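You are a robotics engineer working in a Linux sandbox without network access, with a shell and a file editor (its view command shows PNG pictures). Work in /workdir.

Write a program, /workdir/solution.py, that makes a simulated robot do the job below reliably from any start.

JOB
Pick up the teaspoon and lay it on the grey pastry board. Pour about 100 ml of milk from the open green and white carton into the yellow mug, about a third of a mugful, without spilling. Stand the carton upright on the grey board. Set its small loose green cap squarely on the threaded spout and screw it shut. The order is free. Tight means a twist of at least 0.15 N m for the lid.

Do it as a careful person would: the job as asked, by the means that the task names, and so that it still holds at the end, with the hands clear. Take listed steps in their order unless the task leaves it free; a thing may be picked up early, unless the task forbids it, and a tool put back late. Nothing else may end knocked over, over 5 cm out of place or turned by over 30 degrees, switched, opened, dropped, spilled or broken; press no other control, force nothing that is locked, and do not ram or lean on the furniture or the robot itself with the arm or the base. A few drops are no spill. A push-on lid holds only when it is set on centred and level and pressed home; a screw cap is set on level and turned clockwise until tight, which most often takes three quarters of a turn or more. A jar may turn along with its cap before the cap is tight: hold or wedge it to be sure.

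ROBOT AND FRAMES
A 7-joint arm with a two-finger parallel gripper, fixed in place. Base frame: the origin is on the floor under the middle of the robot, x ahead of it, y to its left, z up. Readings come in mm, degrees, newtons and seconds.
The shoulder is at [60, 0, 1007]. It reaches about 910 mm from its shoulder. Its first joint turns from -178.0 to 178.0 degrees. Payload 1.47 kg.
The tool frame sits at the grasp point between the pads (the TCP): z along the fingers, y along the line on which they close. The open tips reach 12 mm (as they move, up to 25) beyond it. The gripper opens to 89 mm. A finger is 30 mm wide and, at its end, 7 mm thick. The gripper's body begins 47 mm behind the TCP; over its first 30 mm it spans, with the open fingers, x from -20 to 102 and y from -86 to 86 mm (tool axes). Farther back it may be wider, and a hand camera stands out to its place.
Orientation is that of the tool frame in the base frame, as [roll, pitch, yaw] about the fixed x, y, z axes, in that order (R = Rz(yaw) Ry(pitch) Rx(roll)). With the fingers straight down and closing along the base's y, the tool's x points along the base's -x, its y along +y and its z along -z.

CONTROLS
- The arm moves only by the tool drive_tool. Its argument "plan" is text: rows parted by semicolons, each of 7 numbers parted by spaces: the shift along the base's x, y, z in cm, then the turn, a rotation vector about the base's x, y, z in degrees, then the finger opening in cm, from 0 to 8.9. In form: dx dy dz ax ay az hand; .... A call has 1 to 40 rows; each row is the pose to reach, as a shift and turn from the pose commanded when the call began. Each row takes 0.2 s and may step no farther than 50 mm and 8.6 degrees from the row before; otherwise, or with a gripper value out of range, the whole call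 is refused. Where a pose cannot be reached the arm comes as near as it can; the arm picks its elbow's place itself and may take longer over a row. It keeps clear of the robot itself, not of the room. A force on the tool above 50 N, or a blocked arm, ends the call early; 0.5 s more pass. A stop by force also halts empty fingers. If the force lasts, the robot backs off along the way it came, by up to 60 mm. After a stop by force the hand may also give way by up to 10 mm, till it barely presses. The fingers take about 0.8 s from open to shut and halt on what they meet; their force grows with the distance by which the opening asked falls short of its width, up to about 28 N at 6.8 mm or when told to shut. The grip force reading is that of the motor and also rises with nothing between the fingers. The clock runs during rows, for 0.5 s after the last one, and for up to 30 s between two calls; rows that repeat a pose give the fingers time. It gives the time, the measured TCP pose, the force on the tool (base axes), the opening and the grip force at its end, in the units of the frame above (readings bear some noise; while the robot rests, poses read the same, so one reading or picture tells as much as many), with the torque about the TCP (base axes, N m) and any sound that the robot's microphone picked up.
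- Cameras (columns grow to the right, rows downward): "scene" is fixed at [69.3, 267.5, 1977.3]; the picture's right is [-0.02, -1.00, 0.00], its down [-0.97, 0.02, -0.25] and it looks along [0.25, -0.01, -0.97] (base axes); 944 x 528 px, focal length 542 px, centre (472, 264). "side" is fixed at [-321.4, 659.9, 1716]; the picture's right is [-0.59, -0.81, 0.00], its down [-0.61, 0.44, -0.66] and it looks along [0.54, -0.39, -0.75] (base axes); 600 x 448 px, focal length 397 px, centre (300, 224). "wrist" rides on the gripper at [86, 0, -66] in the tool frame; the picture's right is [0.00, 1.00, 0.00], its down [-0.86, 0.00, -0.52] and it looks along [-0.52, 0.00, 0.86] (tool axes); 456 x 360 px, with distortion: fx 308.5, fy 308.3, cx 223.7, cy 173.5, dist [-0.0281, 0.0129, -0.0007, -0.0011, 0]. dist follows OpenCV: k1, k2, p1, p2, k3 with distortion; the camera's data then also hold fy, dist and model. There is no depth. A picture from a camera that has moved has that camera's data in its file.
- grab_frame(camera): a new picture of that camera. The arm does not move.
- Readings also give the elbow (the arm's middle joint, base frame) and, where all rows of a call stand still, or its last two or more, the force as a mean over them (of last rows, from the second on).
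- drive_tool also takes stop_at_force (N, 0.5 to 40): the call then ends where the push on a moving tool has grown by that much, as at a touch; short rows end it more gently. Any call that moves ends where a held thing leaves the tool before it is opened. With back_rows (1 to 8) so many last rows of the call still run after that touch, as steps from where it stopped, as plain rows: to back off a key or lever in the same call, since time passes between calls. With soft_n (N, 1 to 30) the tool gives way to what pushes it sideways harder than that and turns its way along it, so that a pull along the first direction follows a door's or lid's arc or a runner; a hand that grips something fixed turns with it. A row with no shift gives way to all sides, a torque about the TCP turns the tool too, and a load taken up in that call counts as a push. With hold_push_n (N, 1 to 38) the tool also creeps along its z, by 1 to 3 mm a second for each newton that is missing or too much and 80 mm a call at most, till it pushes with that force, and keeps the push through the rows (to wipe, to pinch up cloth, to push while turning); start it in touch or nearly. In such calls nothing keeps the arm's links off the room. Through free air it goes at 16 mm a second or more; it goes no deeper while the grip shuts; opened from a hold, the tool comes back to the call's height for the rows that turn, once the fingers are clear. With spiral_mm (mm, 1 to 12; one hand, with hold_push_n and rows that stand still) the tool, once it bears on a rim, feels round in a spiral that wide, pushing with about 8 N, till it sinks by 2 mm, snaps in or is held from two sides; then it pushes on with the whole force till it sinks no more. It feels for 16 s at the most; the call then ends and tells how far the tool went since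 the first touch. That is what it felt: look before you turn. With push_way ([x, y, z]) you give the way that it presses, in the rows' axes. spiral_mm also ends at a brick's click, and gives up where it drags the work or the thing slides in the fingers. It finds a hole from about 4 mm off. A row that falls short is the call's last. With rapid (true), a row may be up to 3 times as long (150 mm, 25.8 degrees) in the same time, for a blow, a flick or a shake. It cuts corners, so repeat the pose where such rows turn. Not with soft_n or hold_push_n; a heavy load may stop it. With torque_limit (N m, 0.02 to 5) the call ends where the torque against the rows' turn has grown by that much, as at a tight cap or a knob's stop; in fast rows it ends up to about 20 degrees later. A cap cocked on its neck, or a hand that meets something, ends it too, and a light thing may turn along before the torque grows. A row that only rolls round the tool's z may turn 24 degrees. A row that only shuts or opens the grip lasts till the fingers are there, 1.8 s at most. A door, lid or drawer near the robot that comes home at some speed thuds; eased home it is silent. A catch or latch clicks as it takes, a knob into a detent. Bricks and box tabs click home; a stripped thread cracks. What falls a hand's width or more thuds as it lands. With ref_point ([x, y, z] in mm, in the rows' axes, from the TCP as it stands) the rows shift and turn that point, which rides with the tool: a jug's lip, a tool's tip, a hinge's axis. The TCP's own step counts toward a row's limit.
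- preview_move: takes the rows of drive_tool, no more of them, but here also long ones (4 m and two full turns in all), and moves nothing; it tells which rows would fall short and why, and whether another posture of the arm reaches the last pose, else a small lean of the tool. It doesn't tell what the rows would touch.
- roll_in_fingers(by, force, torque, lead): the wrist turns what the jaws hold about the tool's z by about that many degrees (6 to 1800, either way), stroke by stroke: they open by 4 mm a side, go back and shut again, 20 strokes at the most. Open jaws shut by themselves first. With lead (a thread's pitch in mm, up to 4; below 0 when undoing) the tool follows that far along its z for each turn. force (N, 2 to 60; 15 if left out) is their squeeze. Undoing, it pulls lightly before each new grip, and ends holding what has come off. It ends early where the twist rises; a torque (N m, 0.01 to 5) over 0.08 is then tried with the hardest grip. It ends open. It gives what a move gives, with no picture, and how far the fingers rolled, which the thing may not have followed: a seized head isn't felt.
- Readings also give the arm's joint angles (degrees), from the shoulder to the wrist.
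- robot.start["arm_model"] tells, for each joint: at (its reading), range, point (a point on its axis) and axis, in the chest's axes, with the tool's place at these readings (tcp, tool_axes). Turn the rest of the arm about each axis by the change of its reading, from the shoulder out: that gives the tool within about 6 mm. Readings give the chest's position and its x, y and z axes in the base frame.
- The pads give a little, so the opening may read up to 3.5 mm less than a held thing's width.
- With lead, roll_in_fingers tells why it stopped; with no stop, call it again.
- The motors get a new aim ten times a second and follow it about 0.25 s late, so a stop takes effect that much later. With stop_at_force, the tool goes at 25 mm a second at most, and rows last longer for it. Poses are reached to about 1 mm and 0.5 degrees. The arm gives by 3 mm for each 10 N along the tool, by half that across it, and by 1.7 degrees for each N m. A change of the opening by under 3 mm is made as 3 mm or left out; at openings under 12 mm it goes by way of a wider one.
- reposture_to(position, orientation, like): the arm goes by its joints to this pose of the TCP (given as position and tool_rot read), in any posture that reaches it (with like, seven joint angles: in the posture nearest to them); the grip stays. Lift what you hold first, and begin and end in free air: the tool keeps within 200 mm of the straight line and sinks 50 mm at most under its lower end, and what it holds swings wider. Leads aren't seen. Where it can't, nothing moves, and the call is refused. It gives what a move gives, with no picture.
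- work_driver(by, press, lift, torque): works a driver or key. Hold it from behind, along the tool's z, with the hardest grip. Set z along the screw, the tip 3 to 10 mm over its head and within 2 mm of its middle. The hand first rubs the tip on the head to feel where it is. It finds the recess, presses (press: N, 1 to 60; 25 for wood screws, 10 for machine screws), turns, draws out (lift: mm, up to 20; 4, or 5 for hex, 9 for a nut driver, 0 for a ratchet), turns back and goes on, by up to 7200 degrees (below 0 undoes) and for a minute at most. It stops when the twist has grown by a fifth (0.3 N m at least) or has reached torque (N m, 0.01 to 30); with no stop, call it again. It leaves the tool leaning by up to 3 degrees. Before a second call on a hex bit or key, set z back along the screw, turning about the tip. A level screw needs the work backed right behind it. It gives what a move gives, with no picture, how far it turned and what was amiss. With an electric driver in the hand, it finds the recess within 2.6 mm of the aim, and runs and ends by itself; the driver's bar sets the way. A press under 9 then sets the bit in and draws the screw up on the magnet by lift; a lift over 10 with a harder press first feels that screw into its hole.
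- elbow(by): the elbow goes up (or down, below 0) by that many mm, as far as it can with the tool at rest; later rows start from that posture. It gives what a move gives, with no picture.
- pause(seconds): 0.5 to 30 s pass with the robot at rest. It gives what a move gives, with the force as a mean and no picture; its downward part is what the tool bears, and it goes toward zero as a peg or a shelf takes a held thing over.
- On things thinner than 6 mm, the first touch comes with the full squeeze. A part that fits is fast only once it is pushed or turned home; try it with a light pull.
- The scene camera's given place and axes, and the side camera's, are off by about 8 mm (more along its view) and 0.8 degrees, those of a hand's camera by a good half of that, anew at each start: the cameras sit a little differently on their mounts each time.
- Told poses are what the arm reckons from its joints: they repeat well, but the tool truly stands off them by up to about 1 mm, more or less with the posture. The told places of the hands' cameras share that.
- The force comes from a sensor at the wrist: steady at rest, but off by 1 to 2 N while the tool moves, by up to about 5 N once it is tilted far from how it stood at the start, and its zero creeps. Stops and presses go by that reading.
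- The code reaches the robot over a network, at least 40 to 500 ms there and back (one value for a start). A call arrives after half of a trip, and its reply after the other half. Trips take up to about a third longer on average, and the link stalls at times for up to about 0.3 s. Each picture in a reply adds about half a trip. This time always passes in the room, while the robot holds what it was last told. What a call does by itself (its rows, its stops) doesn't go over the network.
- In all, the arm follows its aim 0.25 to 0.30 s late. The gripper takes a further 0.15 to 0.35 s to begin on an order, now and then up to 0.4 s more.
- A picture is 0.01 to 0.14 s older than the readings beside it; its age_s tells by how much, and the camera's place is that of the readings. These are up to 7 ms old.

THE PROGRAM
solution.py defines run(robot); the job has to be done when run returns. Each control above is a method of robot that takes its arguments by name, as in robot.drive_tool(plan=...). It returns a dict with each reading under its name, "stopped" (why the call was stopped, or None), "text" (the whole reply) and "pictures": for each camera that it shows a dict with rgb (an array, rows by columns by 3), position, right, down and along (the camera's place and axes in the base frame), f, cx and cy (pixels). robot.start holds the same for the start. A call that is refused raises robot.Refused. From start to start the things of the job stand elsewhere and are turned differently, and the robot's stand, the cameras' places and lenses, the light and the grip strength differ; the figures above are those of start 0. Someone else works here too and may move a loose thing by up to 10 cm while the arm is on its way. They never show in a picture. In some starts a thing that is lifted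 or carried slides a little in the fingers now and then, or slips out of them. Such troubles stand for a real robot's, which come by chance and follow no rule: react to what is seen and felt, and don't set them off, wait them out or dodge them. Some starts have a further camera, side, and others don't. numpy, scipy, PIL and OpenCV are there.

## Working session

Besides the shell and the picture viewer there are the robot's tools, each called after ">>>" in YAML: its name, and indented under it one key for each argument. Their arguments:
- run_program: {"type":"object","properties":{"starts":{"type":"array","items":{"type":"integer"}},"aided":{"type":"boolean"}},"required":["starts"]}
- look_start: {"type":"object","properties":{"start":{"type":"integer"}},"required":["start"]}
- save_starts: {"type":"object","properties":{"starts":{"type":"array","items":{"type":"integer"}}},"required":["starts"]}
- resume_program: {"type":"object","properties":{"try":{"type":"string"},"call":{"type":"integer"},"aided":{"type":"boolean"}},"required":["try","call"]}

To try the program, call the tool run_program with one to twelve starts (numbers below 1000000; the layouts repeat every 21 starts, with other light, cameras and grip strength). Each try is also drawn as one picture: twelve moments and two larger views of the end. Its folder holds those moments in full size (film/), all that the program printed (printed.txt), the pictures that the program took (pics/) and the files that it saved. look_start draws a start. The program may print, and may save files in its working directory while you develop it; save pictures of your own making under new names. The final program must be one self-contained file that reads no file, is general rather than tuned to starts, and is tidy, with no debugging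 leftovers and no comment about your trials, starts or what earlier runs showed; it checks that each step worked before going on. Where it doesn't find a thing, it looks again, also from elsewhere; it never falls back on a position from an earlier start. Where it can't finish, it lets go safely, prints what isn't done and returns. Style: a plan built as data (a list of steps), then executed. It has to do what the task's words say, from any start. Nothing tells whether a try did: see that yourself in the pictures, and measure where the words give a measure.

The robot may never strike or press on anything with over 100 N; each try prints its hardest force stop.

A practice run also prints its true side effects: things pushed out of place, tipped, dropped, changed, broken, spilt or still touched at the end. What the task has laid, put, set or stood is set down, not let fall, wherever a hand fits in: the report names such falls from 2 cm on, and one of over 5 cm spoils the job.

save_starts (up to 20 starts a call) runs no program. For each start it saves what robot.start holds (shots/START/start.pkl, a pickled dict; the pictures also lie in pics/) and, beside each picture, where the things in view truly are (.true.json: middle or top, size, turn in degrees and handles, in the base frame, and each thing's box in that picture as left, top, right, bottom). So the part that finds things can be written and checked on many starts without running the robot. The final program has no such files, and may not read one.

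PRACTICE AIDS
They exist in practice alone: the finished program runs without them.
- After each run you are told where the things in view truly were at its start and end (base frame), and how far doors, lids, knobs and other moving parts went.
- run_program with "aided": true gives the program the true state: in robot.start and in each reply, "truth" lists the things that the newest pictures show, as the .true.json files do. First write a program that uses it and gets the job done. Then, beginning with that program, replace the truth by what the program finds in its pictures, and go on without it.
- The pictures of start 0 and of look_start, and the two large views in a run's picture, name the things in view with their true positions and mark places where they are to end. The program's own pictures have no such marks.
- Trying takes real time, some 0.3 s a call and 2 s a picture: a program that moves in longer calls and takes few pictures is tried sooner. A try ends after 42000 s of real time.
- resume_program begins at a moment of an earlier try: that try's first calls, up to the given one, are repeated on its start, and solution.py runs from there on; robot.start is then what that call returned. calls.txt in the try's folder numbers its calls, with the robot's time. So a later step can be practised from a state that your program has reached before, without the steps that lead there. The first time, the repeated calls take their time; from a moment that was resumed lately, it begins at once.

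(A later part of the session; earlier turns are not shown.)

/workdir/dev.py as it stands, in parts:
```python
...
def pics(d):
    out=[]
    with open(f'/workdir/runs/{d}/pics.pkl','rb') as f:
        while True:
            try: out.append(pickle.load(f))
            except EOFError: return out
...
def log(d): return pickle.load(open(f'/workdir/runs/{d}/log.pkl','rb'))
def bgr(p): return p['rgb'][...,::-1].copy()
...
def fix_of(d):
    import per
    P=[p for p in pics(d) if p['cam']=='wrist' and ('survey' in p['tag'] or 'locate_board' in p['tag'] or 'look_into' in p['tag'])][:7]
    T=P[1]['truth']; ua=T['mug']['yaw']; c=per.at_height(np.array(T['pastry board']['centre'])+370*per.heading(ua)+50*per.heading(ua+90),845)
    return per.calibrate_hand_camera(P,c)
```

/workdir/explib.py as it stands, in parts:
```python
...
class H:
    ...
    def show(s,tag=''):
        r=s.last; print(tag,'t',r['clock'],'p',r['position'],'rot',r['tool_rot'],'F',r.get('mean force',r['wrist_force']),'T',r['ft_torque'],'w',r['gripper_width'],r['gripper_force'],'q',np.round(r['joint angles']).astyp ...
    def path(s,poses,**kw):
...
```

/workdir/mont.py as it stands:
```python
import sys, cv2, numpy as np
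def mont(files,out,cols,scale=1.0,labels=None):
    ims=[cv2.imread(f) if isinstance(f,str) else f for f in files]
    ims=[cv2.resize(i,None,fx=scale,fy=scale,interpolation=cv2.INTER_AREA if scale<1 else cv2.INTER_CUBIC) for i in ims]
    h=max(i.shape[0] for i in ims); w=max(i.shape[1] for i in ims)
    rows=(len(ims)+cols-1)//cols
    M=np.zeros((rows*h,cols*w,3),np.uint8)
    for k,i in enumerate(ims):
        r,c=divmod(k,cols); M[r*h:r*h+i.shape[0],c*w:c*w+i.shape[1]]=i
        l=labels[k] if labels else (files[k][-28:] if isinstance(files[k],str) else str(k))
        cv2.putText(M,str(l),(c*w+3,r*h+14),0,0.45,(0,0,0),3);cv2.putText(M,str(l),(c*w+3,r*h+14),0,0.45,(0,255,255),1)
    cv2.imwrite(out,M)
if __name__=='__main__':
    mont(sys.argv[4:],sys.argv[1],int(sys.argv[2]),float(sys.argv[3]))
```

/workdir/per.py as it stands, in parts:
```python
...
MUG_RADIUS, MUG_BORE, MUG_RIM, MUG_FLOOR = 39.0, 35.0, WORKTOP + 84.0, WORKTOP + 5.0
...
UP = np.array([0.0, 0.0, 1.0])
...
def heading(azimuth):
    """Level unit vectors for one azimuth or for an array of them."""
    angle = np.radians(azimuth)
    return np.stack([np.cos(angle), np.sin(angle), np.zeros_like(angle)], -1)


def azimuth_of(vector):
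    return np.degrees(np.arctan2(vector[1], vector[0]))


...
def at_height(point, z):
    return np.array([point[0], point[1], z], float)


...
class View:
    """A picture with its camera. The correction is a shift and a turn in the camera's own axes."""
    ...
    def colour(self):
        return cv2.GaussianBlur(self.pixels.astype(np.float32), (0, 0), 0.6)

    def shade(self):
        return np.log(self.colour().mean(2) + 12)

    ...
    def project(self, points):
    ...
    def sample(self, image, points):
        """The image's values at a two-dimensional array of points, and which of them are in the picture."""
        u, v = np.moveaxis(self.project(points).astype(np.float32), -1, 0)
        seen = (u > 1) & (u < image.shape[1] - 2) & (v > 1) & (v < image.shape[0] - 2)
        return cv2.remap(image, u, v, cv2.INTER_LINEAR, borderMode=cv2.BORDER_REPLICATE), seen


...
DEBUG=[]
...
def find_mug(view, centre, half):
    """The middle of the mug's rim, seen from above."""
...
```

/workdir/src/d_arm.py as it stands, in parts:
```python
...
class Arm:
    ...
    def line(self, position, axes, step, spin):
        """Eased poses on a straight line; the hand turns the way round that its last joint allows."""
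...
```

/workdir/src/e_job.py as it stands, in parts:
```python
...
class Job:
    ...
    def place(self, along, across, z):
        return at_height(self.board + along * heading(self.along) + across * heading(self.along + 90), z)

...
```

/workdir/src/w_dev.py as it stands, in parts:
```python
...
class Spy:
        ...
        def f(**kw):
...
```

>>> run_program:
  starts: [12,20,18,0,1,2,3,5,7,8]
  aided: true

```text
start 12: the program ran to its end; ended at 359 s after 177 calls; force stops 0; side effects: none; picture: runs/023_start12/film.png
truly, at the start (base frame, mm): teaspoon middle [597.0, 174.0, 935.0], turned -45.0 degrees; pastry board middle [240.0, 446.0, 848.0], turned -45.0 degrees; milk carton middle [624.0, 292.0, 961.0], turned -166.0 degrees; mug middle [611.0, 160.0, 887.0], turned -45.0 degrees; bread box lid middle [509.0, 530.0, 983.0], turned to -0.0 degrees (shut 0.0, open 92.0); lid middle [474.0, 92.0, 850.0], turned -45.0 degrees
truly, at the end (base frame, mm): teaspoon middle [193.0, 498.0, 859.0], turned -46.0 degrees; pastry board middle [240.0, 446.0, 848.0], turned -45.0 degrees; milk carton middle [335.0, 323.0, 968.0], turned -162.0 degrees; mug middle [611.0, 160.0, 887.0], turned -45.0 degrees; lid middle [335.0, 323.0, 1083.0], turned -136.0 degrees; bread box lid middle [509.0, 530.0, 983.0], turned to -0.0 degrees (shut 0.0, open 92.0)
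truly, parts that move: bread box lid turns from 0 (shut) to 92 (open) degrees: -0 at the start, -0 to -0 on the way, -0 at the end; wine cart drawer slides from 0 (shut) to 328 (open) mm: 0 at the start, 0 to 0 on the way, 0 at the end
   flow [ 89.5 172.1 387.1   0.    0.4   0. ]
   flow [ 91.5 177.1 360.4   3.5   3.5  14.5]
   flow [ 93.  182.2 360.4   6.2   6.2  43.6]
   flow [ 93.  183.4 357.4   5.    3.9  44.5]
   flow [ 94.4 188.6 292.    5.8   5.8  72.8]
   flow [ 95.  193.7 273.2   4.3   4.3  95.2]
milk in the mug: about 104 ml
   milk [100.  134.6 103.9]
   capoff z1106.0 0.66 1.00 | 3.07 -0.15
   capoff z1110.6 1.00 1.00 | -4.40 0.49
   capoff z1106.1 0.70 1.00 | 2.87 -0.13
[177 359s] check the result ok carton [ 1.7 -1.1] mug [ 0.5 -1.5] spoon [-2.3  2.2] turned 310
all done

start 20: the program ran to its end; ended at 378 s after 171 calls; force stops 0; side effects: none; picture: runs/023_start20/film.png
truly, at the start (base frame, mm): teaspoon middle [597.0, 174.0, 935.0], turned -45.0 degrees; pastry board middle [240.0, 446.0, 848.0], turned -45.0 degrees; milk carton middle [663.0, 251.0, 961.0], turned -76.0 degrees; mug middle [611.0, 160.0, 887.0], turned -45.0 degrees
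truly, at the end (base frame, mm): teaspoon middle [201.0, 499.0, 859.0], turned -48.0 degrees; pastry board middle [240.0, 446.0, 848.0], turned -45.0 degrees; milk carton middle [336.0, 319.0, 968.0], turned -163.0 degrees; mug middle [611.0, 160.0, 887.0], turned -45.0 degrees; lid middle [336.0, 319.0, 1083.0], turned -133.0 degrees; bread box lid middle [509.0, 530.0, 983.0], turned to -0.0 degrees (shut 0.0, open 92.0)
truly, parts that move: bread box lid turns from 0 (shut) to 92 (open) degrees: -0 at the start, -0 to -0 on the way, -0 at the end; wine cart drawer slides from 0 (shut) to 328 (open) mm: 0 at the start, 0 to 0 on the way, 0 at the end
   flow [ 89.6 185.2 335.6   0.   -0.8   0. ]
   flow [ 91.6 190.7 357.4   4.2   4.2  19.3]
   flow [ 92.9 196.2 318.8   6.1   6.1  49.6]
   flow [ 92.9 197.5 313.8   5.2   3.8  52.2]
   flow [ 94.2 203.1 275.2   4.8   4.8  78.4]
   flow [ 94.8 208.7 251.5   4.9   4.9 105. ]
milk in the mug: about 109 ml
   milk [108.9  94.  115.5]
   capoff z1111.1 0.96 1.00 | -0.12 1.22
   capoff z1106.5 0.96 1.00 | 2.94 0.08
[171 378s] check the result ok carton [ 0.3 -0.1] mug [ 0.2 -0.5] spoon [-1.8  1.1] turned 306
all done

start 18: the program ran to its end; ended at 337 s after 173 calls; force stops 0; side effects: none; picture: runs/023_start18/film.png
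truly, at the start (base frame, mm): teaspoon middle [633.0, 138.0, 935.0], turned -45.0 degrees; pastry board middle [276.0, 410.0, 848.0], turned -45.0 degrees; milk carton middle [436.0, 127.0, 961.0], turned 58.0 degrees; mug middle [646.0, 125.0, 887.0], turned -45.0 degrees
truly, at the end (base frame, mm): teaspoon middle [223.0, 461.0, 859.0], turned -48.0 degrees; pastry board middle [276.0, 410.0, 848.0], turned -45.0 degrees; milk carton middle [365.0, 291.0, 968.0], turned 50.0 degrees; mug middle [646.0, 125.0, 887.0], turned -45.0 degrees; lid middle [365.0, 291.0, 1083.0], turned -97.0 degrees; bread box lid middle [544.0, 495.0, 983.0], turned to -0.0 degrees (shut 0.0, open 92.0)
truly, parts that move: bread box lid turns from 0 (shut) to 92 (open) degrees: -0 at the start, -0 to -0 on the way, -0 at the end; wine cart drawer slides from 0 (shut) to 328 (open) mm: 0 at the start, 0 to 0 on the way, 0 at the end
   flow [ 88.5 162.9 345.5   0.    0.3   0. ]
   flow [ 90.5 167.7 363.3   0.    0.8   0. ]
   flow [ 92.5 172.7 329.7   5.5   5.5  23.8]
   flow [ 93.5 177.5 287.1   6.4   6.4  54.1]
   flow [ 93.5 178.6 282.2   5.8   5.2  57.9]
   flow [ 94.5 183.3 260.4   4.5   4.5  80. ]
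   flow [ 95.1 188.1 259.4   4.5   4.5 101.1]
milk in the mug: about 126 ml
   milk [104.7 125.7 134.7]
   capoff z1110.9 0.93 1.00 | -2.98 -0.05
   capoff z1106.7 0.77 1.00 | 3.07 -0.01
[173 337s] check the result ok carton [0.9 0.7] mug [1.3 0.3] spoon [-4.8  3.5] turned 271
all done

start 0: the program ran to its end; ended at 355 s after 170 calls; force stops 0; side effects: none; picture: runs/023_start0/film.png
truly, at the start (base frame, mm): teaspoon middle [562.0, 209.0, 935.0], turned -45.0 degrees; pastry board middle [205.0, 481.0, 848.0], turned -45.0 degrees; milk carton middle [475.0, 321.0, 961.0], turned 50.0 degrees; mug middle [575.0, 196.0, 887.0], turned -45.0 degrees; lid middle [438.0, 127.0, 850.0], turned -45.0 degrees
truly, at the end (base frame, mm): teaspoon middle [152.0, 537.0, 859.0], turned -45.0 degrees; pastry board middle [205.0, 481.0, 848.0], turned -45.0 degrees; milk carton middle [294.0, 367.0, 968.0], turned 43.0 degrees; mug middle [575.0, 196.0, 887.0], turned -45.0 degrees; lid middle [294.0, 367.0, 1083.0], turned -104.0 degrees; bread box lid middle [473.0, 566.0, 983.0], turned to -0.0 degrees (shut 0.0, open 92.0)
truly, parts that move: bread box lid turns from 0 (shut) to 92 (open) degrees: -0 at the start, -0 to -0 on the way, -0 at the end; wine cart drawer slides from 0 (shut) to 328 (open) mm: 0 at the start, 0 to 0 on the way, 0 at the end
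   flow [ 89.1 173.6 454.4   0.   -0.    0. ]
   flow [ 91.1 178.8 442.5   2.8   2.8  12.1]
   flow [ 92.8 183.9 415.8   6.2   6.2  40.7]
   flow [ 92.8 185.1 409.9   5.8   5.4  45.8]
   flow [ 93.8 190.3 374.2   6.2   6.2  76.5]
   flow [ 93.8 191.5 370.3   5.1   3.7  78. ]
   flow [ 94.6 196.6 334.6   4.1   4.1  99.3]
milk in the mug: about 103 ml
   milk [102.6 136.6  99.1]
   capoff z1111.9 0.83 1.00 | 0.34 1.24
   capoff z1107.3 0.79 1.00 | 3.79 0.00
[170 355s] check the result ok carton [-0.2  0.1] mug [-0.1 -0.7] spoon [-5.1  5.3] turned 288
all done

start 1: the program ran to its end; ended at 395 s after 167 calls; force stops 0; side effects: none; picture: runs/023_start1/film.png
truly, at the start (base frame, mm): teaspoon middle [597.0, 174.0, 935.0], turned -45.0 degrees; pastry board middle [240.0, 446.0, 848.0], turned -45.0 degrees; milk carton middle [426.0, 197.0, 961.0], turned -62.0 degrees; mug middle [611.0, 160.0, 887.0], turned -45.0 degrees
truly, at the end (base frame, mm): teaspoon middle [193.0, 503.0, 859.0], turned -46.0 degrees; pastry board middle [240.0, 446.0, 848.0], turned -45.0 degrees; milk carton middle [333.0, 327.0, 968.0], turned -131.0 degrees; mug middle [611.0, 160.0, 887.0], turned -45.0 degrees; lid middle [333.0, 327.0, 1083.0], turned -100.0 degrees; bread box lid middle [509.0, 530.0, 983.0], turned to -0.0 degrees (shut 0.0, open 92.0)
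truly, parts that move: bread box lid turns from 0 (shut) to 92 (open) degrees: -0 at the start, -0 to -0 on the way, -0 at the end; wine cart drawer slides from 0 (shut) to 328 (open) mm: 0 at the start, 0 to 0 on the way, 0 at the end
   flow [ 89.6 196.  456.4   0.    0.7   0. ]
   flow [ 91.6 202.  446.5   2.8   2.8  13.9]
   flow [ 93.2 207.9 423.7   5.7   5.7  43.6]
   flow [ 94.1 214.2 376.2   5.    5.   72.8]
   flow [ 94.9 220.2 346.5   3.9   3.9  95.3]
milk in the mug: about 109 ml
   milk [100.  108.9 110.6]
   capoff z1111.6 1.00 1.00 | -1.17 0.80
   capoff z1107.0 0.94 1.00 | 3.20 0.02
[167 395s] check the result ok carton [-0.2  0.6] mug [-0.4  0.2] spoon [-4.7  5.2] turned 272
all done

start 2: the program ran to its end; ended at 369 s after 168 calls; force stops 0; side effects: none; picture: runs/023_start2/film.png
truly, at the start (base frame, mm): teaspoon middle [597.0, 174.0, 935.0], turned -45.0 degrees; pastry board middle [240.0, 445.0, 848.0], turned -45.0 degrees; milk carton middle [441.0, 192.0, 961.0], turned 117.0 degrees; mug middle [611.0, 160.0, 887.0], turned -45.0 degrees
truly, at the end (base frame, mm): teaspoon middle [193.0, 503.0, 859.0], turned -45.0 degrees; pastry board middle [240.0, 445.0, 848.0], turned -45.0 degrees; milk carton middle [329.0, 327.0, 968.0], turned 62.0 degrees; mug middle [611.0, 160.0, 887.0], turned -45.0 degrees; lid middle [329.0, 327.0, 1083.0], turned -87.0 degrees; bread box lid middle [509.0, 530.0, 983.0], turned to -0.0 degrees (shut 0.0, open 92.0)
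truly, parts that move: bread box lid turns from 0 (shut) to 92 (open) degrees: -0 at the start, -0 to -0 on the way, -0 at the end; wine cart drawer slides from 0 (shut) to 328 (open) mm: 0 at the start, 0 to 0 on the way, 0 at the end
   flow [ 89.3 183.1 322.7   0.    0.4   0. ]
   flow [ 91.3 188.6 318.8   2.3   2.3  10.5]
   flow [ 93.  194.  284.1   6.3   6.3  40.6]
   flow [ 93.  195.3 275.2   6.6   7.1  50.4]
   flow [ 93.  196.6 274.2   5.4   3.8  50.8]
   flow [ 94.4 202.1 235.6   4.6   4.6  75.6]
   flow [ 95.1 207.5 227.7   3.6   3.6  94.9]
milk in the mug: about 123 ml
   milk [100.  136.6 123.2]
   capoff z1111.5 0.85 1.00 | -1.07 -0.56
   capoff z1107.2 0.80 0.98 | 3.88 -0.03
[168 369s] check the result ok carton [-1.  -0.8] mug [ 0.2 -1.3] spoon [-3.3  3.7] turned 264
all done

start 3: the program ran to its end; ended at 610 s after 274 calls; force stops 0; side effects: none; picture: runs/023_start3/film.png
truly, at the start (base frame, mm): teaspoon middle [138.0, -562.0, 935.0], turned -135.0 degrees; pastry board middle [410.0, -205.0, 848.0], turned -135.0 degrees; milk carton middle [136.0, -419.0, 961.0], turned 149.0 degrees; mug middle [125.0, -575.0, 887.0], turned -135.0 degrees; bread box lid middle [495.0, -473.0, 983.0], turned to -0.0 degrees (shut 0.0, open 92.0); oil bottle middle [650.0, -290.0, 989.0], turned -143.0 degrees
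truly, at the end (base frame, mm): teaspoon middle [463.0, -159.0, 859.0], turned -136.0 degrees; pastry board middle [410.0, -205.0, 848.0], turned -135.0 degrees; milk carton middle [285.0, -296.0, 968.0], turned 145.0 degrees; mug middle [125.0, -575.0, 887.0], turned -135.0 degrees; lid middle [285.0, -296.0, 1083.0], turned -142.0 degrees; bread box lid middle [495.0, -473.0, 983.0], turned to -0.0 degrees (shut 0.0, open 92.0)
truly, parts that move: bread box lid turns from 0 (shut) to 92 (open) degrees: -0 at the start, -0 to -0 on the way, -0 at the end; wine cart drawer slides from 0 (shut) to 328 (open) mm: 0 at the start, 0 to 0 on the way, 0 at the end
pour the milk: the carton has slid too far in the fingers
   flow [ 89.4 230.1 439.6   0.    0.8   0. ]
   flow [ 91.4 235.2 433.6   3.3   3.3  14.4]
   flow [ 92.9 240.3 396.    5.4   5.4  39.7]
   flow [ 94.  245.5 359.4   7.3   7.3  75.7]
   flow [ 94.  246.7 350.5   7.3   7.3  84.6]
milk in the mug: about 100 ml
   milk [100.  104.   78.9]
   capoff z1100.0 0.70 1.00 | 3.78 -0.18
screw the cap on: the cap has slid up in the fingers
   capoff z1103.4 0.79 0.86 | 3.61 -0.18
screw the cap on: the cap has slid up in the fingers
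   capoff z1105.3 0.86 1.00 | 3.41 -0.11
   capoff z1110.0 1.00 1.00 | -3.92 0.12
   capoff z1101.5 0.76 0.92 | 3.75 -0.18
[274 610s] check the result ok carton [-0.8  2.2] mug [-1.1  0.9] spoon [0.9 4.7] turned 270
all done

start 5: the program ran to its end; ended at 368 s after 185 calls; force stops 0; side effects: none; picture: runs/023_start5/film.png
truly, at the start (base frame, mm): teaspoon middle [495.0, -350.0, 935.0], turned -90.0 degrees; pastry board middle [435.0, 95.0, 848.0], turned -90.0 degrees; milk carton middle [611.0, -397.0, 961.0], turned -150.0 degrees; mug middle [495.0, -369.0, 887.0], turned -90.0 degrees; lid middle [350.0, -320.0, 850.0], turned -90.0 degrees
truly, at the end (base frame, mm): teaspoon middle [441.0, 168.0, 859.0], turned -90.0 degrees; pastry board middle [435.0, 95.0, 848.0], turned -90.0 degrees; milk carton middle [417.0, -54.0, 968.0], turned -162.0 degrees; mug middle [495.0, -369.0, 887.0], turned -90.0 degrees; lid middle [417.0, -54.0, 1083.0], turned -137.0 degrees; bread box lid middle [685.0, -35.0, 983.0], turned to -0.0 degrees (shut 0.0, open 92.0)
truly, parts that move: bread box lid turns from 0 (shut) to 92 (open) degrees: -0 at the start, -0 to -0 on the way, -0 at the end; wine cart drawer slides from 0 (shut) to 328 (open) mm: 0 at the start, 0 to 0 on the way, 0 at the end
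  stop 40 lift_small<lay_spoon stopped in row 6: the held thing left the tool; the commanded pose is now the measured one
lay the spoon on the board: the spoon is not in the fingers
   flow [ 89.  197.  358.4   0.    0.5   0. ]
   flow [ 91.  201.7 364.3   2.3   2.3   9. ]
   flow [ 92.7 206.5 341.6   6.3   6.3  35.8]
   flow [ 92.7 207.6 336.6   5.7   4.9  39.5]
   flow [ 93.8 212.3 297.    5.4   5.4  65.1]
   flow [ 94.8 217.1 274.2  11.7  11.7 115.6]
milk in the mug: about 120 ml
   milk [125.  117.8 120.3]
   capoff z1111.8 1.00 1.00 | -2.32 -0.15
   capoff z1107.1 0.90 1.00 | 3.52 0.05
[185 368s] check the result ok carton [-1.1 -1. ] mug [ 0.1 -1.1] spoon [1.  0.9] turned 276
all done

start 7: the program ran to its end; ended at 402 s after 201 calls; force stops 0; side effects: none; picture: runs/023_start7/film.png
truly, at the start (base frame, mm): teaspoon middle [597.0, 174.0, 935.0], turned -45.0 degrees; pastry board middle [240.0, 445.0, 848.0], turned -45.0 degrees; milk carton middle [439.0, 172.0, 961.0], turned -120.0 degrees; mug middle [611.0, 160.0, 887.0], turned -45.0 degrees; lid middle [474.0, 92.0, 850.0], turned -45.0 degrees
truly, at the end (base frame, mm): teaspoon middle [192.0, 503.0, 859.0], turned -49.0 degrees; pastry board middle [240.0, 446.0, 848.0], turned -45.0 degrees; milk carton middle [332.0, 327.0, 968.0], turned -147.0 degrees; mug middle [611.0, 160.0, 887.0], turned -45.0 degrees; lid middle [332.0, 327.0, 1083.0], turned -114.0 degrees; bread box lid middle [509.0, 530.0, 983.0], turned to -0.0 degrees (shut 0.0, open 92.0)
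truly, parts that move: bread box lid turns from 0 (shut) to 92 (open) degrees: -0 at the start, -0 to -0 on the way, -0 at the end; wine cart drawer slides from 0 (shut) to 328 (open) mm: 0 at the start, 0 to 0 on the way, 0 at the end
  stop 40 move<travel<lay_spoon stopped in row 7: the held thing left the tool; the commanded pose is now the measured one
lay the spoon on the board: the hand did not get where it was sent (stopped in row 7: the held thing left the tool; the commanded pose is now the measured one)
  stop 55 move<travel<lay_spoon stopped in row 2: the held thing left the tool; the commanded pose is now the measured one
lay the spoon on the board: the spoon has not been laid on the board
   flow [ 89.5 234.  457.4   3.6   3.6  14.4]
   flow [ 90.9 238.6 445.5   1.9   1.9  24.2]
   flow [ 92.7 243.3 430.6   6.3   6.3  50.7]
   flow [ 92.7 244.4 426.7   5.7   5.9  54.4]
   flow [ 93.6 249.  411.8   2.3   2.3  67.2]
   flow [ 95.2 253.7 370.3   7.2   7.2  97.6]
milk in the mug: about 103 ml
   milk [103.3 141.6  94.3]
   capoff z1109.4 1.00 1.00 | -2.27 0.50
   capoff z1105.0 0.79 0.98 | 3.54 0.01
[201 402s] check the result ok carton [0.6 0.3] mug [ 0.4 -0.4] spoon [0.1 3.6] turned 304
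all done

start 8: the program ran to its end; ended at 382 s after 169 calls; force stops 0; side effects: none; picture: runs/023_start8/film.png
truly, at the start (base frame, mm): teaspoon middle [633.0, 209.0, 935.0], turned -45.0 degrees; pastry board middle [276.0, 481.0, 848.0], turned -45.0 degrees; milk carton middle [479.0, 218.0, 961.0], turned 151.0 degrees; mug middle [646.0, 196.0, 887.0], turned -45.0 degrees
truly, at the end (base frame, mm): teaspoon middle [229.0, 538.0, 859.0], turned -47.0 degrees; pastry board middle [276.0, 481.0, 848.0], turned -45.0 degrees; milk carton middle [365.0, 365.0, 968.0], turned 57.0 degrees; mug middle [646.0, 196.0, 887.0], turned -45.0 degrees; lid middle [365.0, 365.0, 1083.0], turned -91.0 degrees; bread box lid middle [544.0, 566.0, 983.0], turned to -0.0 degrees (shut 0.0, open 92.0)
truly, parts that move: bread box lid turns from 0 (shut) to 92 (open) degrees: -0 at the start, -0 to -0 on the way, -0 at the end; wine cart drawer slides from 0 (shut) to 328 (open) mm: 0 at the start, 0 to 0 on the way, 0 at the end
   flow [ 89.3 190.5 411.8   0.   -0.4   0. ]
   flow [ 91.3 196.3 397.    2.9   2.9  13.7]
   flow [ 92.9 202.1 375.2   6.2   6.2  45.8]
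   flow [ 92.9 203.5 366.3   6.4   6.7  55.2]
   flow [ 92.9 204.8 360.4   6.    5.5  61.1]
   flow [ 93.9 210.6 328.7   3.7   3.7  82.9]
   flow [ 94.5 216.4 298.    3.1   3.1 100.8]
milk in the mug: about 108 ml
   milk [103.3 132.7 107.8]
   capoff z1107.2 0.89 1.00 | -1.28 0.04
   capoff z1102.4 0.66 0.98 | 3.60 -0.12
[169 382s] check the result ok carton [-0.1  0.7] mug [ 0.  -0.5] spoon [-3.2  2.3] turned 270
all done
```

```bash
cd /workdir
cp solution.py v/wet_023.py; python3 - <<'E'
from dev import *
ims=[];lab=[]
for s in (12,20,18,0,1,2,3,5,7,8):
    P=[p for p in pics('023_start%d'%s) if 'read_milk_level' in p['tag'] and 'look_into' not in p['tag']]
    ims.append(bgr(P[-1])[40:320,90:370]); lab.append(str(s))
mont(ims,'v/show.png',5,1.1,lab)
E
```

```text
(no output)
```

View /workdir/v/show.png

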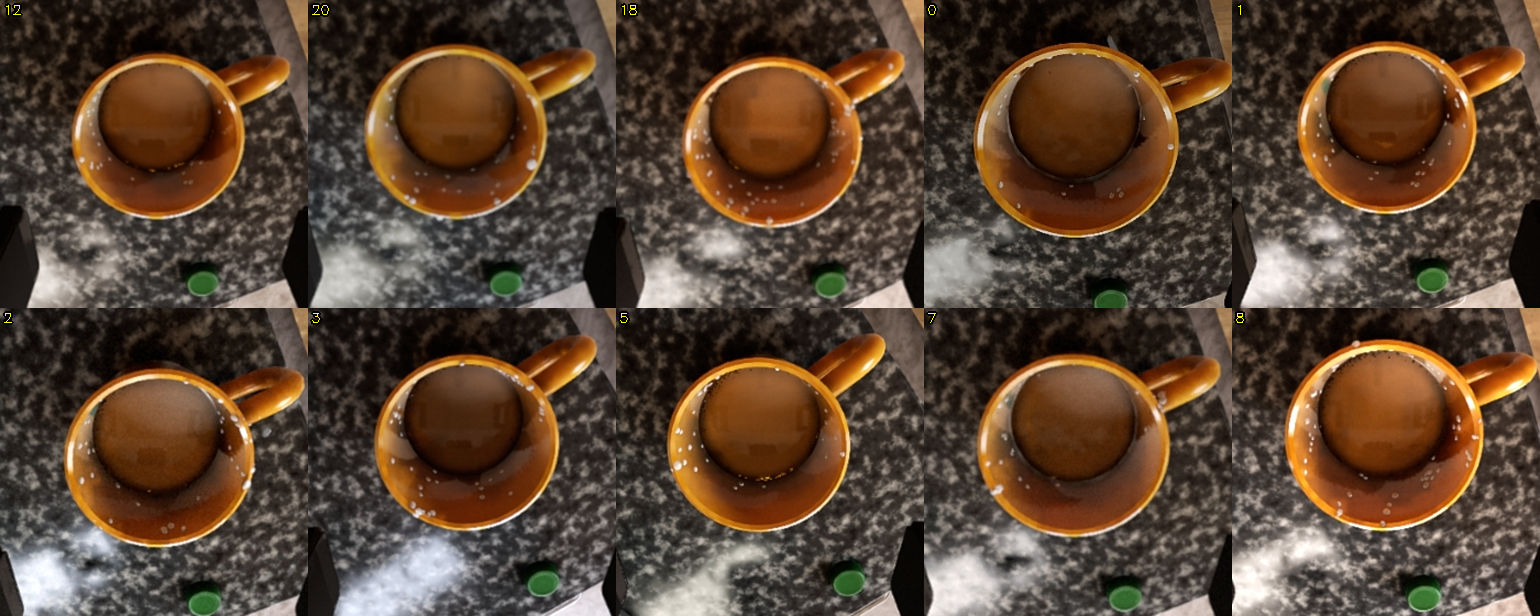

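```bash
cd /workdir; cat > t_level.py <<'E'
from dev import *
import per, pickle, os
from per import *
S=(12,20,18,0,1,2,3,5,7,8)
def load(run,s):
    d='%s_start%d'%(run,s); f='v/lv_%s.pkl'%d
    if os.path.exists(f): return pickle.load(open(f,'rb'))
    P=pics(d); fix=fix_of(d)
    empty=[p for p in P if p['tag'].startswith('look<look_into_mug<pour_milk')][-1]
    top=[p for p in P if 'look_into_mug<read_milk_level' in p['tag']][-1]
    obl=[p for p in P if p['tag'].startswith('look<read_milk_level')][-1]
    out=(fix,empty,top,obl); pickle.dump(out,open(f,'wb')); return out
def true_mug(p):
    m=p['truth']['mug']; return at_height(np.array(m['centre'])-19.5*heading(m['yaw']),MUG_RIM)
if __name__=='__main__':
    ims=[];lab=[]
    for s in (0,18,3):
        fix,*ps=load('023',s)
        for p in ps:
            v=View(p,fix); c=find_mug(v,true_mug(p),20); u,w=v.project(c).astype(int)
            ims.append(cv2.resize(bgr(p)[w-95:w+95,u-95:u+95],None,fx=2.6,fy=2.6,interpolation=cv2.INTER_CUBIC)); lab.append(str(s))
    mont(ims,'v/show.png',3,0.9,lab)
E
python3 t_level.py
```

```text
(no output)
```

View /workdir/v/show.png

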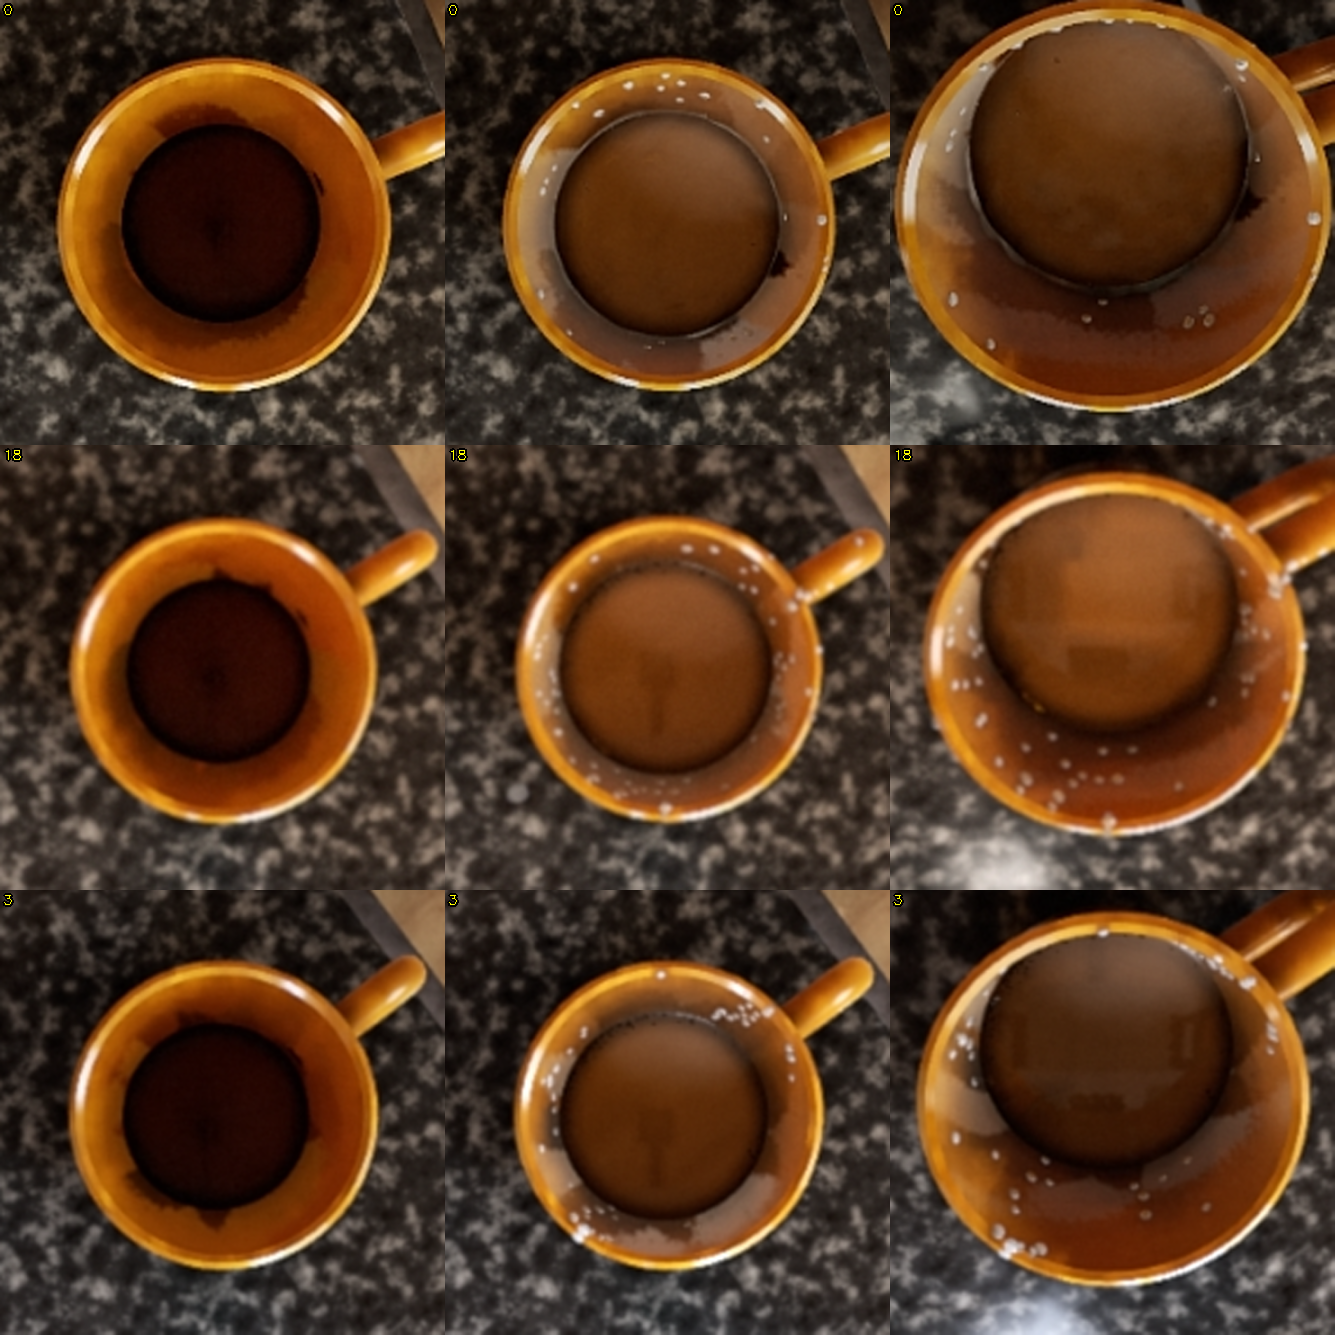

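```bash
cd /workdir; cat > t_l2.py <<'E'
from t_level import *
import sys
def ring_score(v,c,zs,rs,az):
    sh=v.shade(); out=np.zeros((len(zs),len(rs)))
    rr=np.arange(rs[0]-4,rs[-1]+4.01,rs[1]-rs[0]); g=int(round(2.5/(rs[1]-rs[0]))); k=int(round(4/(rs[1]-rs[0])))
    for i,z in enumerate(zs):
        pts=at_height(c,z)+rr[:,None,None]*heading(az)
        val,_=v.sample(sh,pts)
        # visible through the rim?
        t=(MUG_RIM-v.place[2])/(z-v.place[2]); q=v.place+(pts-v.place)*t
        vis=(np.linalg.norm(q[...,:2]-c[:2],axis=2)<34.5)[k+len(rs)//2]
        dip=(val[k-g:k-g+len(rs)]+val[k+g:k+g+len(rs)])/2-val[k:k+len(rs)]
        out[i]=np.clip(dip[:,vis],-.4,.4).mean(1)
    return out
zs=np.arange(840,900,0.25); rs=np.arange(31,39.01,0.125); az=np.arange(0,360,2.)
for s in S:
    fix,e,t,o=load('023',s); row=[]
    for p in (e,t,o):
        v=View(p,fix); c=find_mug(v,true_mug(p),20); m=[d for d in DEBUG if np.ndim(d)==0][-1] if 0 else None
        sc=ring_score(v,c,zs,rs,az)
        i,j=np.unravel_index(sc.argmax(),sc.shape); j35=np.argmin(abs(rs-35))
        row.append('z%.1f r%.2f s%.2f z|35 %.1f dc %s'%(zs[i],rs[j],sc.max(),zs[sc[:,j35].argmax()],(c-true_mug(p))[:2]))
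    print(s,' | '.join(row))
E
python3 t_l2.py; python3 -c "
import json;print([t for t in json.load(open('/workdir/shots/0/pics/'+__import__('os').listdir('/workdir/shots/0/pics')[0].split('.')[0]+'.true.json'))][:9])" 2>&1 | cut -c1-1500
```

```text
12 z863.0 r31.00 s0.40 z|35 840.0 dc [ 0.6 -1.7] | z897.0 r31.00 s0.35 z|35 870.0 dc [ 0.5 -1.5] | z885.2 r32.75 s0.32 z|35 875.0 dc [ 0.9 -1.7]
20 z861.8 r31.00 s0.40 z|35 840.0 dc [ 0.3 -0.7] | z892.0 r31.88 s0.34 z|35 871.2 dc [ 0.2 -0.5] | z884.0 r33.25 s0.35 z|35 878.2 dc [ 0.6 -0.7]
18 z863.5 r31.00 s0.40 z|35 840.0 dc [1.3 0.2] | z899.5 r31.00 s0.33 z|35 872.5 dc [1.3 0.3] | z890.0 r32.50 s0.30 z|35 880.2 dc [1.6 0.3]
0 z866.5 r31.00 s0.40 z|35 840.0 dc [-0.1 -0.8] | z860.8 r35.88 s0.35 z|35 866.2 dc [-0.  -0.7] | z879.2 r33.50 s0.34 z|35 874.8 dc [ 0.1 -0.7]
1 z848.0 r33.38 s0.40 z|35 840.0 dc [-0.2  0. ] | z886.0 r32.38 s0.35 z|35 869.2 dc [-0.4  0.2] | z883.0 r33.25 s0.35 z|35 877.0 dc [-0.4  0.3]
2 z865.0 r31.12 s0.39 z|35 840.0 dc [ 0.4 -1.6] | z899.2 r31.25 s0.32 z|35 873.5 dc [ 0.2 -1.3] | z888.8 r32.62 s0.33 z|35 881.2 dc [ 0.4 -1.3]
3 z864.0 r31.00 s0.40 z|35 840.0 dc [-1.3  0.8] | z885.5 r31.62 s0.33 z|35 863.5 dc [-1.2  0.9] | z874.5 r34.00 s0.38 z|35 871.2 dc [-1.   0.8]
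5 z840.0 r34.00 s0.40 z|35 840.0 dc [ 0.5 -1. ] | z899.8 r31.12 s0.33 z|35 872.8 dc [ 0.2 -1.2] | z883.5 r33.62 s0.35 z|35 879.5 dc [ 0.2 -1.2]
7 z864.2 r31.00 s0.40 z|35 840.0 dc [ 0.6 -0.5] | z892.5 r31.00 s0.34 z|35 864.8 dc [ 0.3 -0.4] | z879.5 r33.00 s0.37 z|35 873.0 dc [ 1.  -0.7]
8 z866.2 r31.00 s0.40 z|35 840.0 dc [ 0.4 -0.4] | z896.5 r31.00 s0.34 z|35 871.2 dc [ 0.  -0.5] | z882.2 r33.38 s0.32 z|35 877.2 dc [ 0.3 -0.3]
['time_s', 'things']
```

```bash
cd /workdir; cat > t_l3.py <<'E'
from t_level import *
ims=[];lab=[]
for s in (0,18,3,5):
    fix,e,t,o=load('023',s)
    for p in (e,t,o):
        v=View(p,fix); c=find_mug(v,true_mug(p),20)
        a0=azimuth_of(c-View(o,fix).place)
        zs=np.arange(900,825,-0.25); az=a0+np.arange(-120,120,0.5)
        val,_=v.sample(v.pixels.astype(np.float32),at_height(c,0)+zs[:,None,None]*UP+34.5*heading(az))
        im=(255*(np.clip(val,0,255)/160)**0.6).clip(0,255).astype(np.uint8)[...,::-1].copy()
        for z in range(830,900,10): y=int((900-z)*4); cv2.line(im,(0,y),(14,y),(255,255,255),1); cv2.putText(im,str(z),(16,y+4),0,0.4,(255,255,255),1)
        ims.append(im); lab.append(str(s))
mont(ims,'v/show.png',3,1.0,lab)
E
python3 t_l3.py; python3 -c "
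from dev import *
print(pics('023_start0')[3]['truth']['mug'],pics('023_start0')[3]['truth']['milk carton'])"
```

```text
{'name': 'mug', 'centre': [575.0, 196.0, 887.0], 'size': [117.0, 78.0, 84.0], 'yaw': -45.0, 'tilt': 0, 'foot_top_z': [845.0, 929.0], 'handles': [[612.0, 159.0, 893.0]]} {'name': 'milk carton', 'centre': [475.0, 321.0, 961.0], 'size': [69.0, 69.0, 233.0], 'yaw': 50.0, 'tilt': 0, 'foot_top_z': [845.0, 1078.0]}
```

View /workdir/v/show.png

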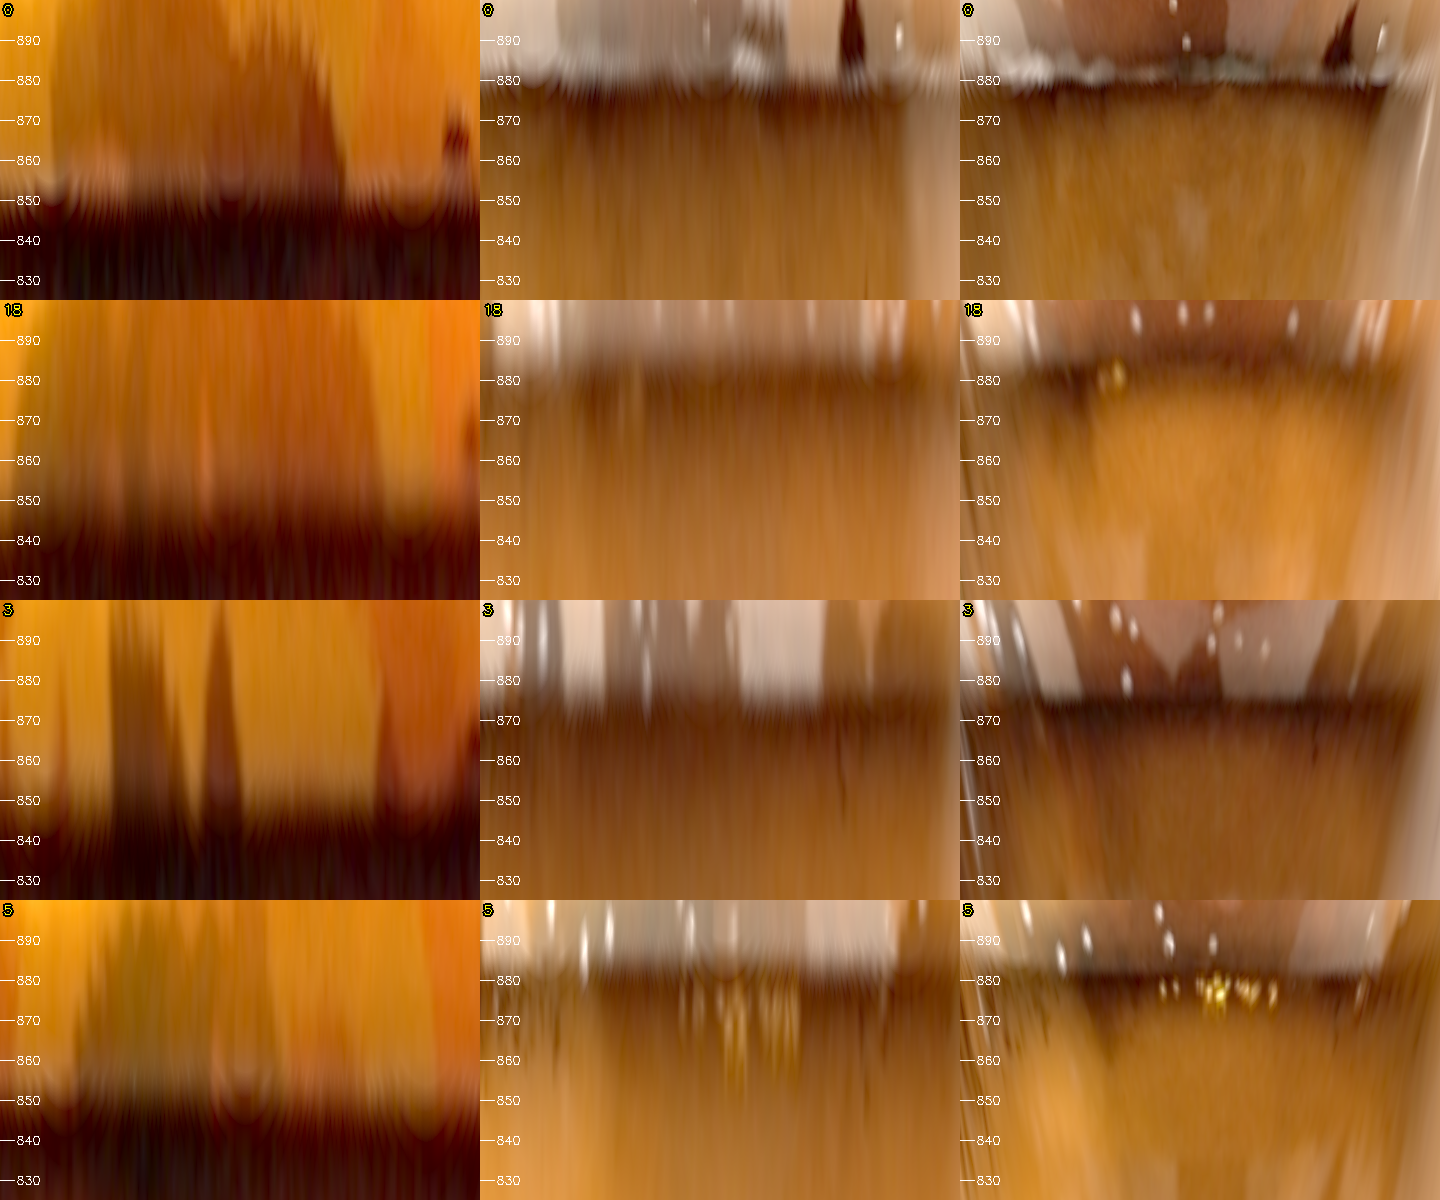

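```bash
cd /workdir; cat > t_l4.py <<'E'
from t_level import *
def level(v,c,az,r=34.5,ch=2,gap=3):
    step=.25; zs=np.arange(835,915,step)
    img=np.log(v.colour()[...,ch]+12)
    val,_=v.sample(img,at_height(c,0)+zs[:,None,None]*UP+r*heading(az))
    val=cv2.GaussianBlur(val,(0,0),2); g=int(gap/step)
    rise=np.clip(val[2*g:]-val[:-2*g],-.5,1.0).mean(1)
    return zs[g+rise.argmax()],rise.max()
if __name__=='__main__':
  for s in S:
    fix,e,t,o=load('023',s); row=[]
    for p,full in ((e,1),(t,1),(o,0)):
        v=View(p,fix); c=find_mug(v,true_mug(p),20); a0=azimuth_of(c-v.place)
        az=np.arange(0,360,2.) if full else a0+np.arange(-80,81,2.)
        row.append(' '.join('%.1f(%.2f)'%level(v,c,az,ch=ch,gap=3 if full else 2) for ch in (0,2)))
    print(s,' | '.join(row), '-> %.0f ml'%((level(v,c,az,gap=2)[0]-849.5)*3.74))
E
python3 t_l4.py
```

```text
12 845.8(0.38) 850.5(0.16) | 883.5(0.25) 881.8(0.44) | 883.2(0.22) 882.8(0.31) -> 124 ml
20 845.0(0.36) 850.0(0.15) | 884.8(0.24) 882.2(0.42) | 884.5(0.22) 883.2(0.51) -> 126 ml
18 845.2(0.37) 850.0(0.15) | 886.5(0.21) 884.8(0.37) | 891.8(0.19) 892.5(0.20) -> 161 ml
0 848.8(0.56) 850.8(0.26) | 879.8(0.36) 878.8(0.67) | 880.0(0.31) 879.5(0.66) -> 112 ml
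1 846.5(0.42) 850.2(0.22) | 882.2(0.29) 880.8(0.53) | 882.0(0.34) 881.8(0.49) -> 121 ml
2 847.2(0.44) 850.5(0.22) | 887.0(0.27) 885.8(0.47) | 887.2(0.26) 886.2(0.41) -> 137 ml
3 847.5(0.41) 851.2(0.15) | 877.2(0.26) 875.8(0.40) | 876.5(0.44) 876.2(0.46) -> 100 ml
5 848.0(0.46) 851.0(0.21) | 884.5(0.28) 883.5(0.52) | 883.8(0.26) 883.0(0.42) -> 125 ml
7 845.5(0.43) 850.0(0.17) | 879.0(0.25) 877.0(0.53) | 879.0(0.31) 878.2(0.76) -> 108 ml
8 847.8(0.48) 850.8(0.24) | 882.5(0.28) 881.5(0.50) | 888.8(0.22) 881.8(0.27) -> 121 ml
```

```bash
cd /workdir; cat > t_f.py <<'E'
from dev import *
from per import *
LV={12:117,20:119,18:128,0:106,1:113,2:132,3:95,5:123,7:99,8:116}
def series(d):
    L=log(d); i=[k for k,l in enumerate(L) if 'flow' in l['stack']]
    out=[]
    for l in L[i[0]-6:i[-1]+8]:
        r=l['r']
        if 'position' not in r: continue
        R=Rot.from_euler('xyz',r['tool_rot'],degrees=True).as_matrix()
        tilt=np.degrees(np.arctan2(np.hypot(*R[:2,0]),R[2,0]))
        out.append((l['k'],r['clock'],tilt,-r['wrist_force'][2]*99,-r['mean force'][2]*99 if r.get('mean force') else np.nan,l['kw'].get('plan','').count(';')+1,r['ft_torque']))
    return out
if __name__=='__main__':
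  for s in (2,3,5,18):
    print(s,LV[s]); o=series('023_start%d'%s); t0=o[0][1]
    print(' '.join('\n  M%d t%.1f a%.1f F%.0f:'%(n,t-t0,a,f) if k=='drive_tool' else 't%.1f %.0f'%(t-t0,m) for k,t,a,f,m,n,q in o))
  w=[]
  for d in glob.glob('runs/0[12]*_start*/log.pkl'):
    d=d.split('/')[1]
    if d[:3] in('010','011','023'): continue
    for l in log(d):
        for x in l.get('debug',[]):
            if isinstance(x,tuple) and isinstance(x[0],str) and x[0]=='milk': w.append(x[2])
  print(np.round(w),np.median(w))
E
python3 t_f.py
```

```text
2 132

  M5 t0.0 a72.0 F297: 
  M8 t2.4 a82.2 F307: 
  M8 t7.4 a89.4 F307: t8.6 324 t9.9 327 t11.2 323 
  M4 t12.8 a91.2 F307: t14.1 325 t15.4 320 t16.7 319 
  M4 t18.3 a93.3 F307: t19.6 300 t20.9 293 t22.1 284 t23.4 275 t24.7 274 
  M4 t26.3 a94.5 F257: t27.6 248 t28.9 241 t30.2 236 
  M4 t31.8 a94.8 F257: t33.1 237 t34.3 234 t35.6 228 
  M7 t37.8 a82.4 F198: 
  M4 t39.5 a77.4 F178: 
  M3 t40.9 a77.3 F188: 
  M25 t46.7 a0.6 F198: 
  M19 t51.3 a0.6 F168: 
  M3 t52.8 a0.5 F198: t54.6 193
3 95

  M4 t0.0 a72.1 F426: 
  M8 t2.3 a82.4 F426: 
  M8 t6.7 a89.4 F426: t7.8 442 t9.0 440 t10.2 440 
  M4 t11.7 a91.5 F455: t12.9 442 t14.2 436 t15.3 434 
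  M4 t16.8 a92.8 F376: t18.0 409 t19.2 403 t20.4 396 
  M4 t21.9 a94.0 F416: t23.3 376 t24.5 367 t25.6 359 t26.8 350 
  M11 t29.7 a81.1 F327: 
  M4 t31.3 a75.8 F327: 
  M3 t32.6 a75.8 F346: 
  M25 t38.3 a1.6 F337: 
  M19 t42.8 a1.4 F356: 
  M3 t44.2 a1.9 F346: t45.8 353
5 123

  M4 t0.0 a72.3 F356: 
  M8 t2.3 a81.6 F346: 
  M8 t5.1 a89.1 F356: t6.2 359 t7.3 359 t8.4 358 
  M4 t9.8 a91.0 F376: t10.9 369 t12.0 367 t13.1 364 
  M4 t14.6 a92.7 F356: t15.7 355 t16.8 347 t17.9 342 t19.0 337 
  M4 t20.4 a93.7 F317: t21.5 309 t22.6 302 t23.7 297 
  M4 t25.2 a94.9 F317: t26.3 300 t27.4 281 t28.5 274 
  M4 t29.9 a81.6 F218: 
  M4 t31.4 a77.1 F287: 
  M3 t32.6 a77.1 F257: 
  M25 t38.3 a0.7 F277: 
  M19 t42.8 a0.9 F267: 
  M3 t44.0 a0.3 F257: t45.6 253
18 128

  M5 t0.0 a71.9 F346: 
  M8 t2.3 a81.6 F366: 
  M8 t6.4 a88.4 F356: t7.5 346 t8.6 345 t10.0 346 
  M4 t11.4 a90.8 F366: t12.5 365 t13.6 363 t14.8 363 
  M4 t16.2 a92.4 F346: t17.3 344 t18.5 336 t19.8 330 
  M4 t21.2 a93.8 F307: t22.3 302 t23.4 294 t24.6 287 t25.7 282 
  M4 t27.1 a94.2 F267: t28.2 270 t29.3 264 t30.4 260 
  M4 t31.9 a95.1 F267: t33.0 269 t34.1 263 t35.2 259 
  M4 t36.7 a82.2 F257: 
  M4 t38.1 a77.2 F248: 
  M3 t39.3 a77.2 F228: 
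  M25 t45.0 a0.0 F238: 
  M19 t49.4 a0.6 F218: 
  M3 t50.7 a0.2 F238: t52.3 225
[ 19.  22.   8. -16.  19.   1.  -5.  15.  43. -14.  15.  88.  30.   2.   0.   7.  12.  20.  -1.  43.  -4.  11.  -9.  27.  19.] 11.88000000000001
```

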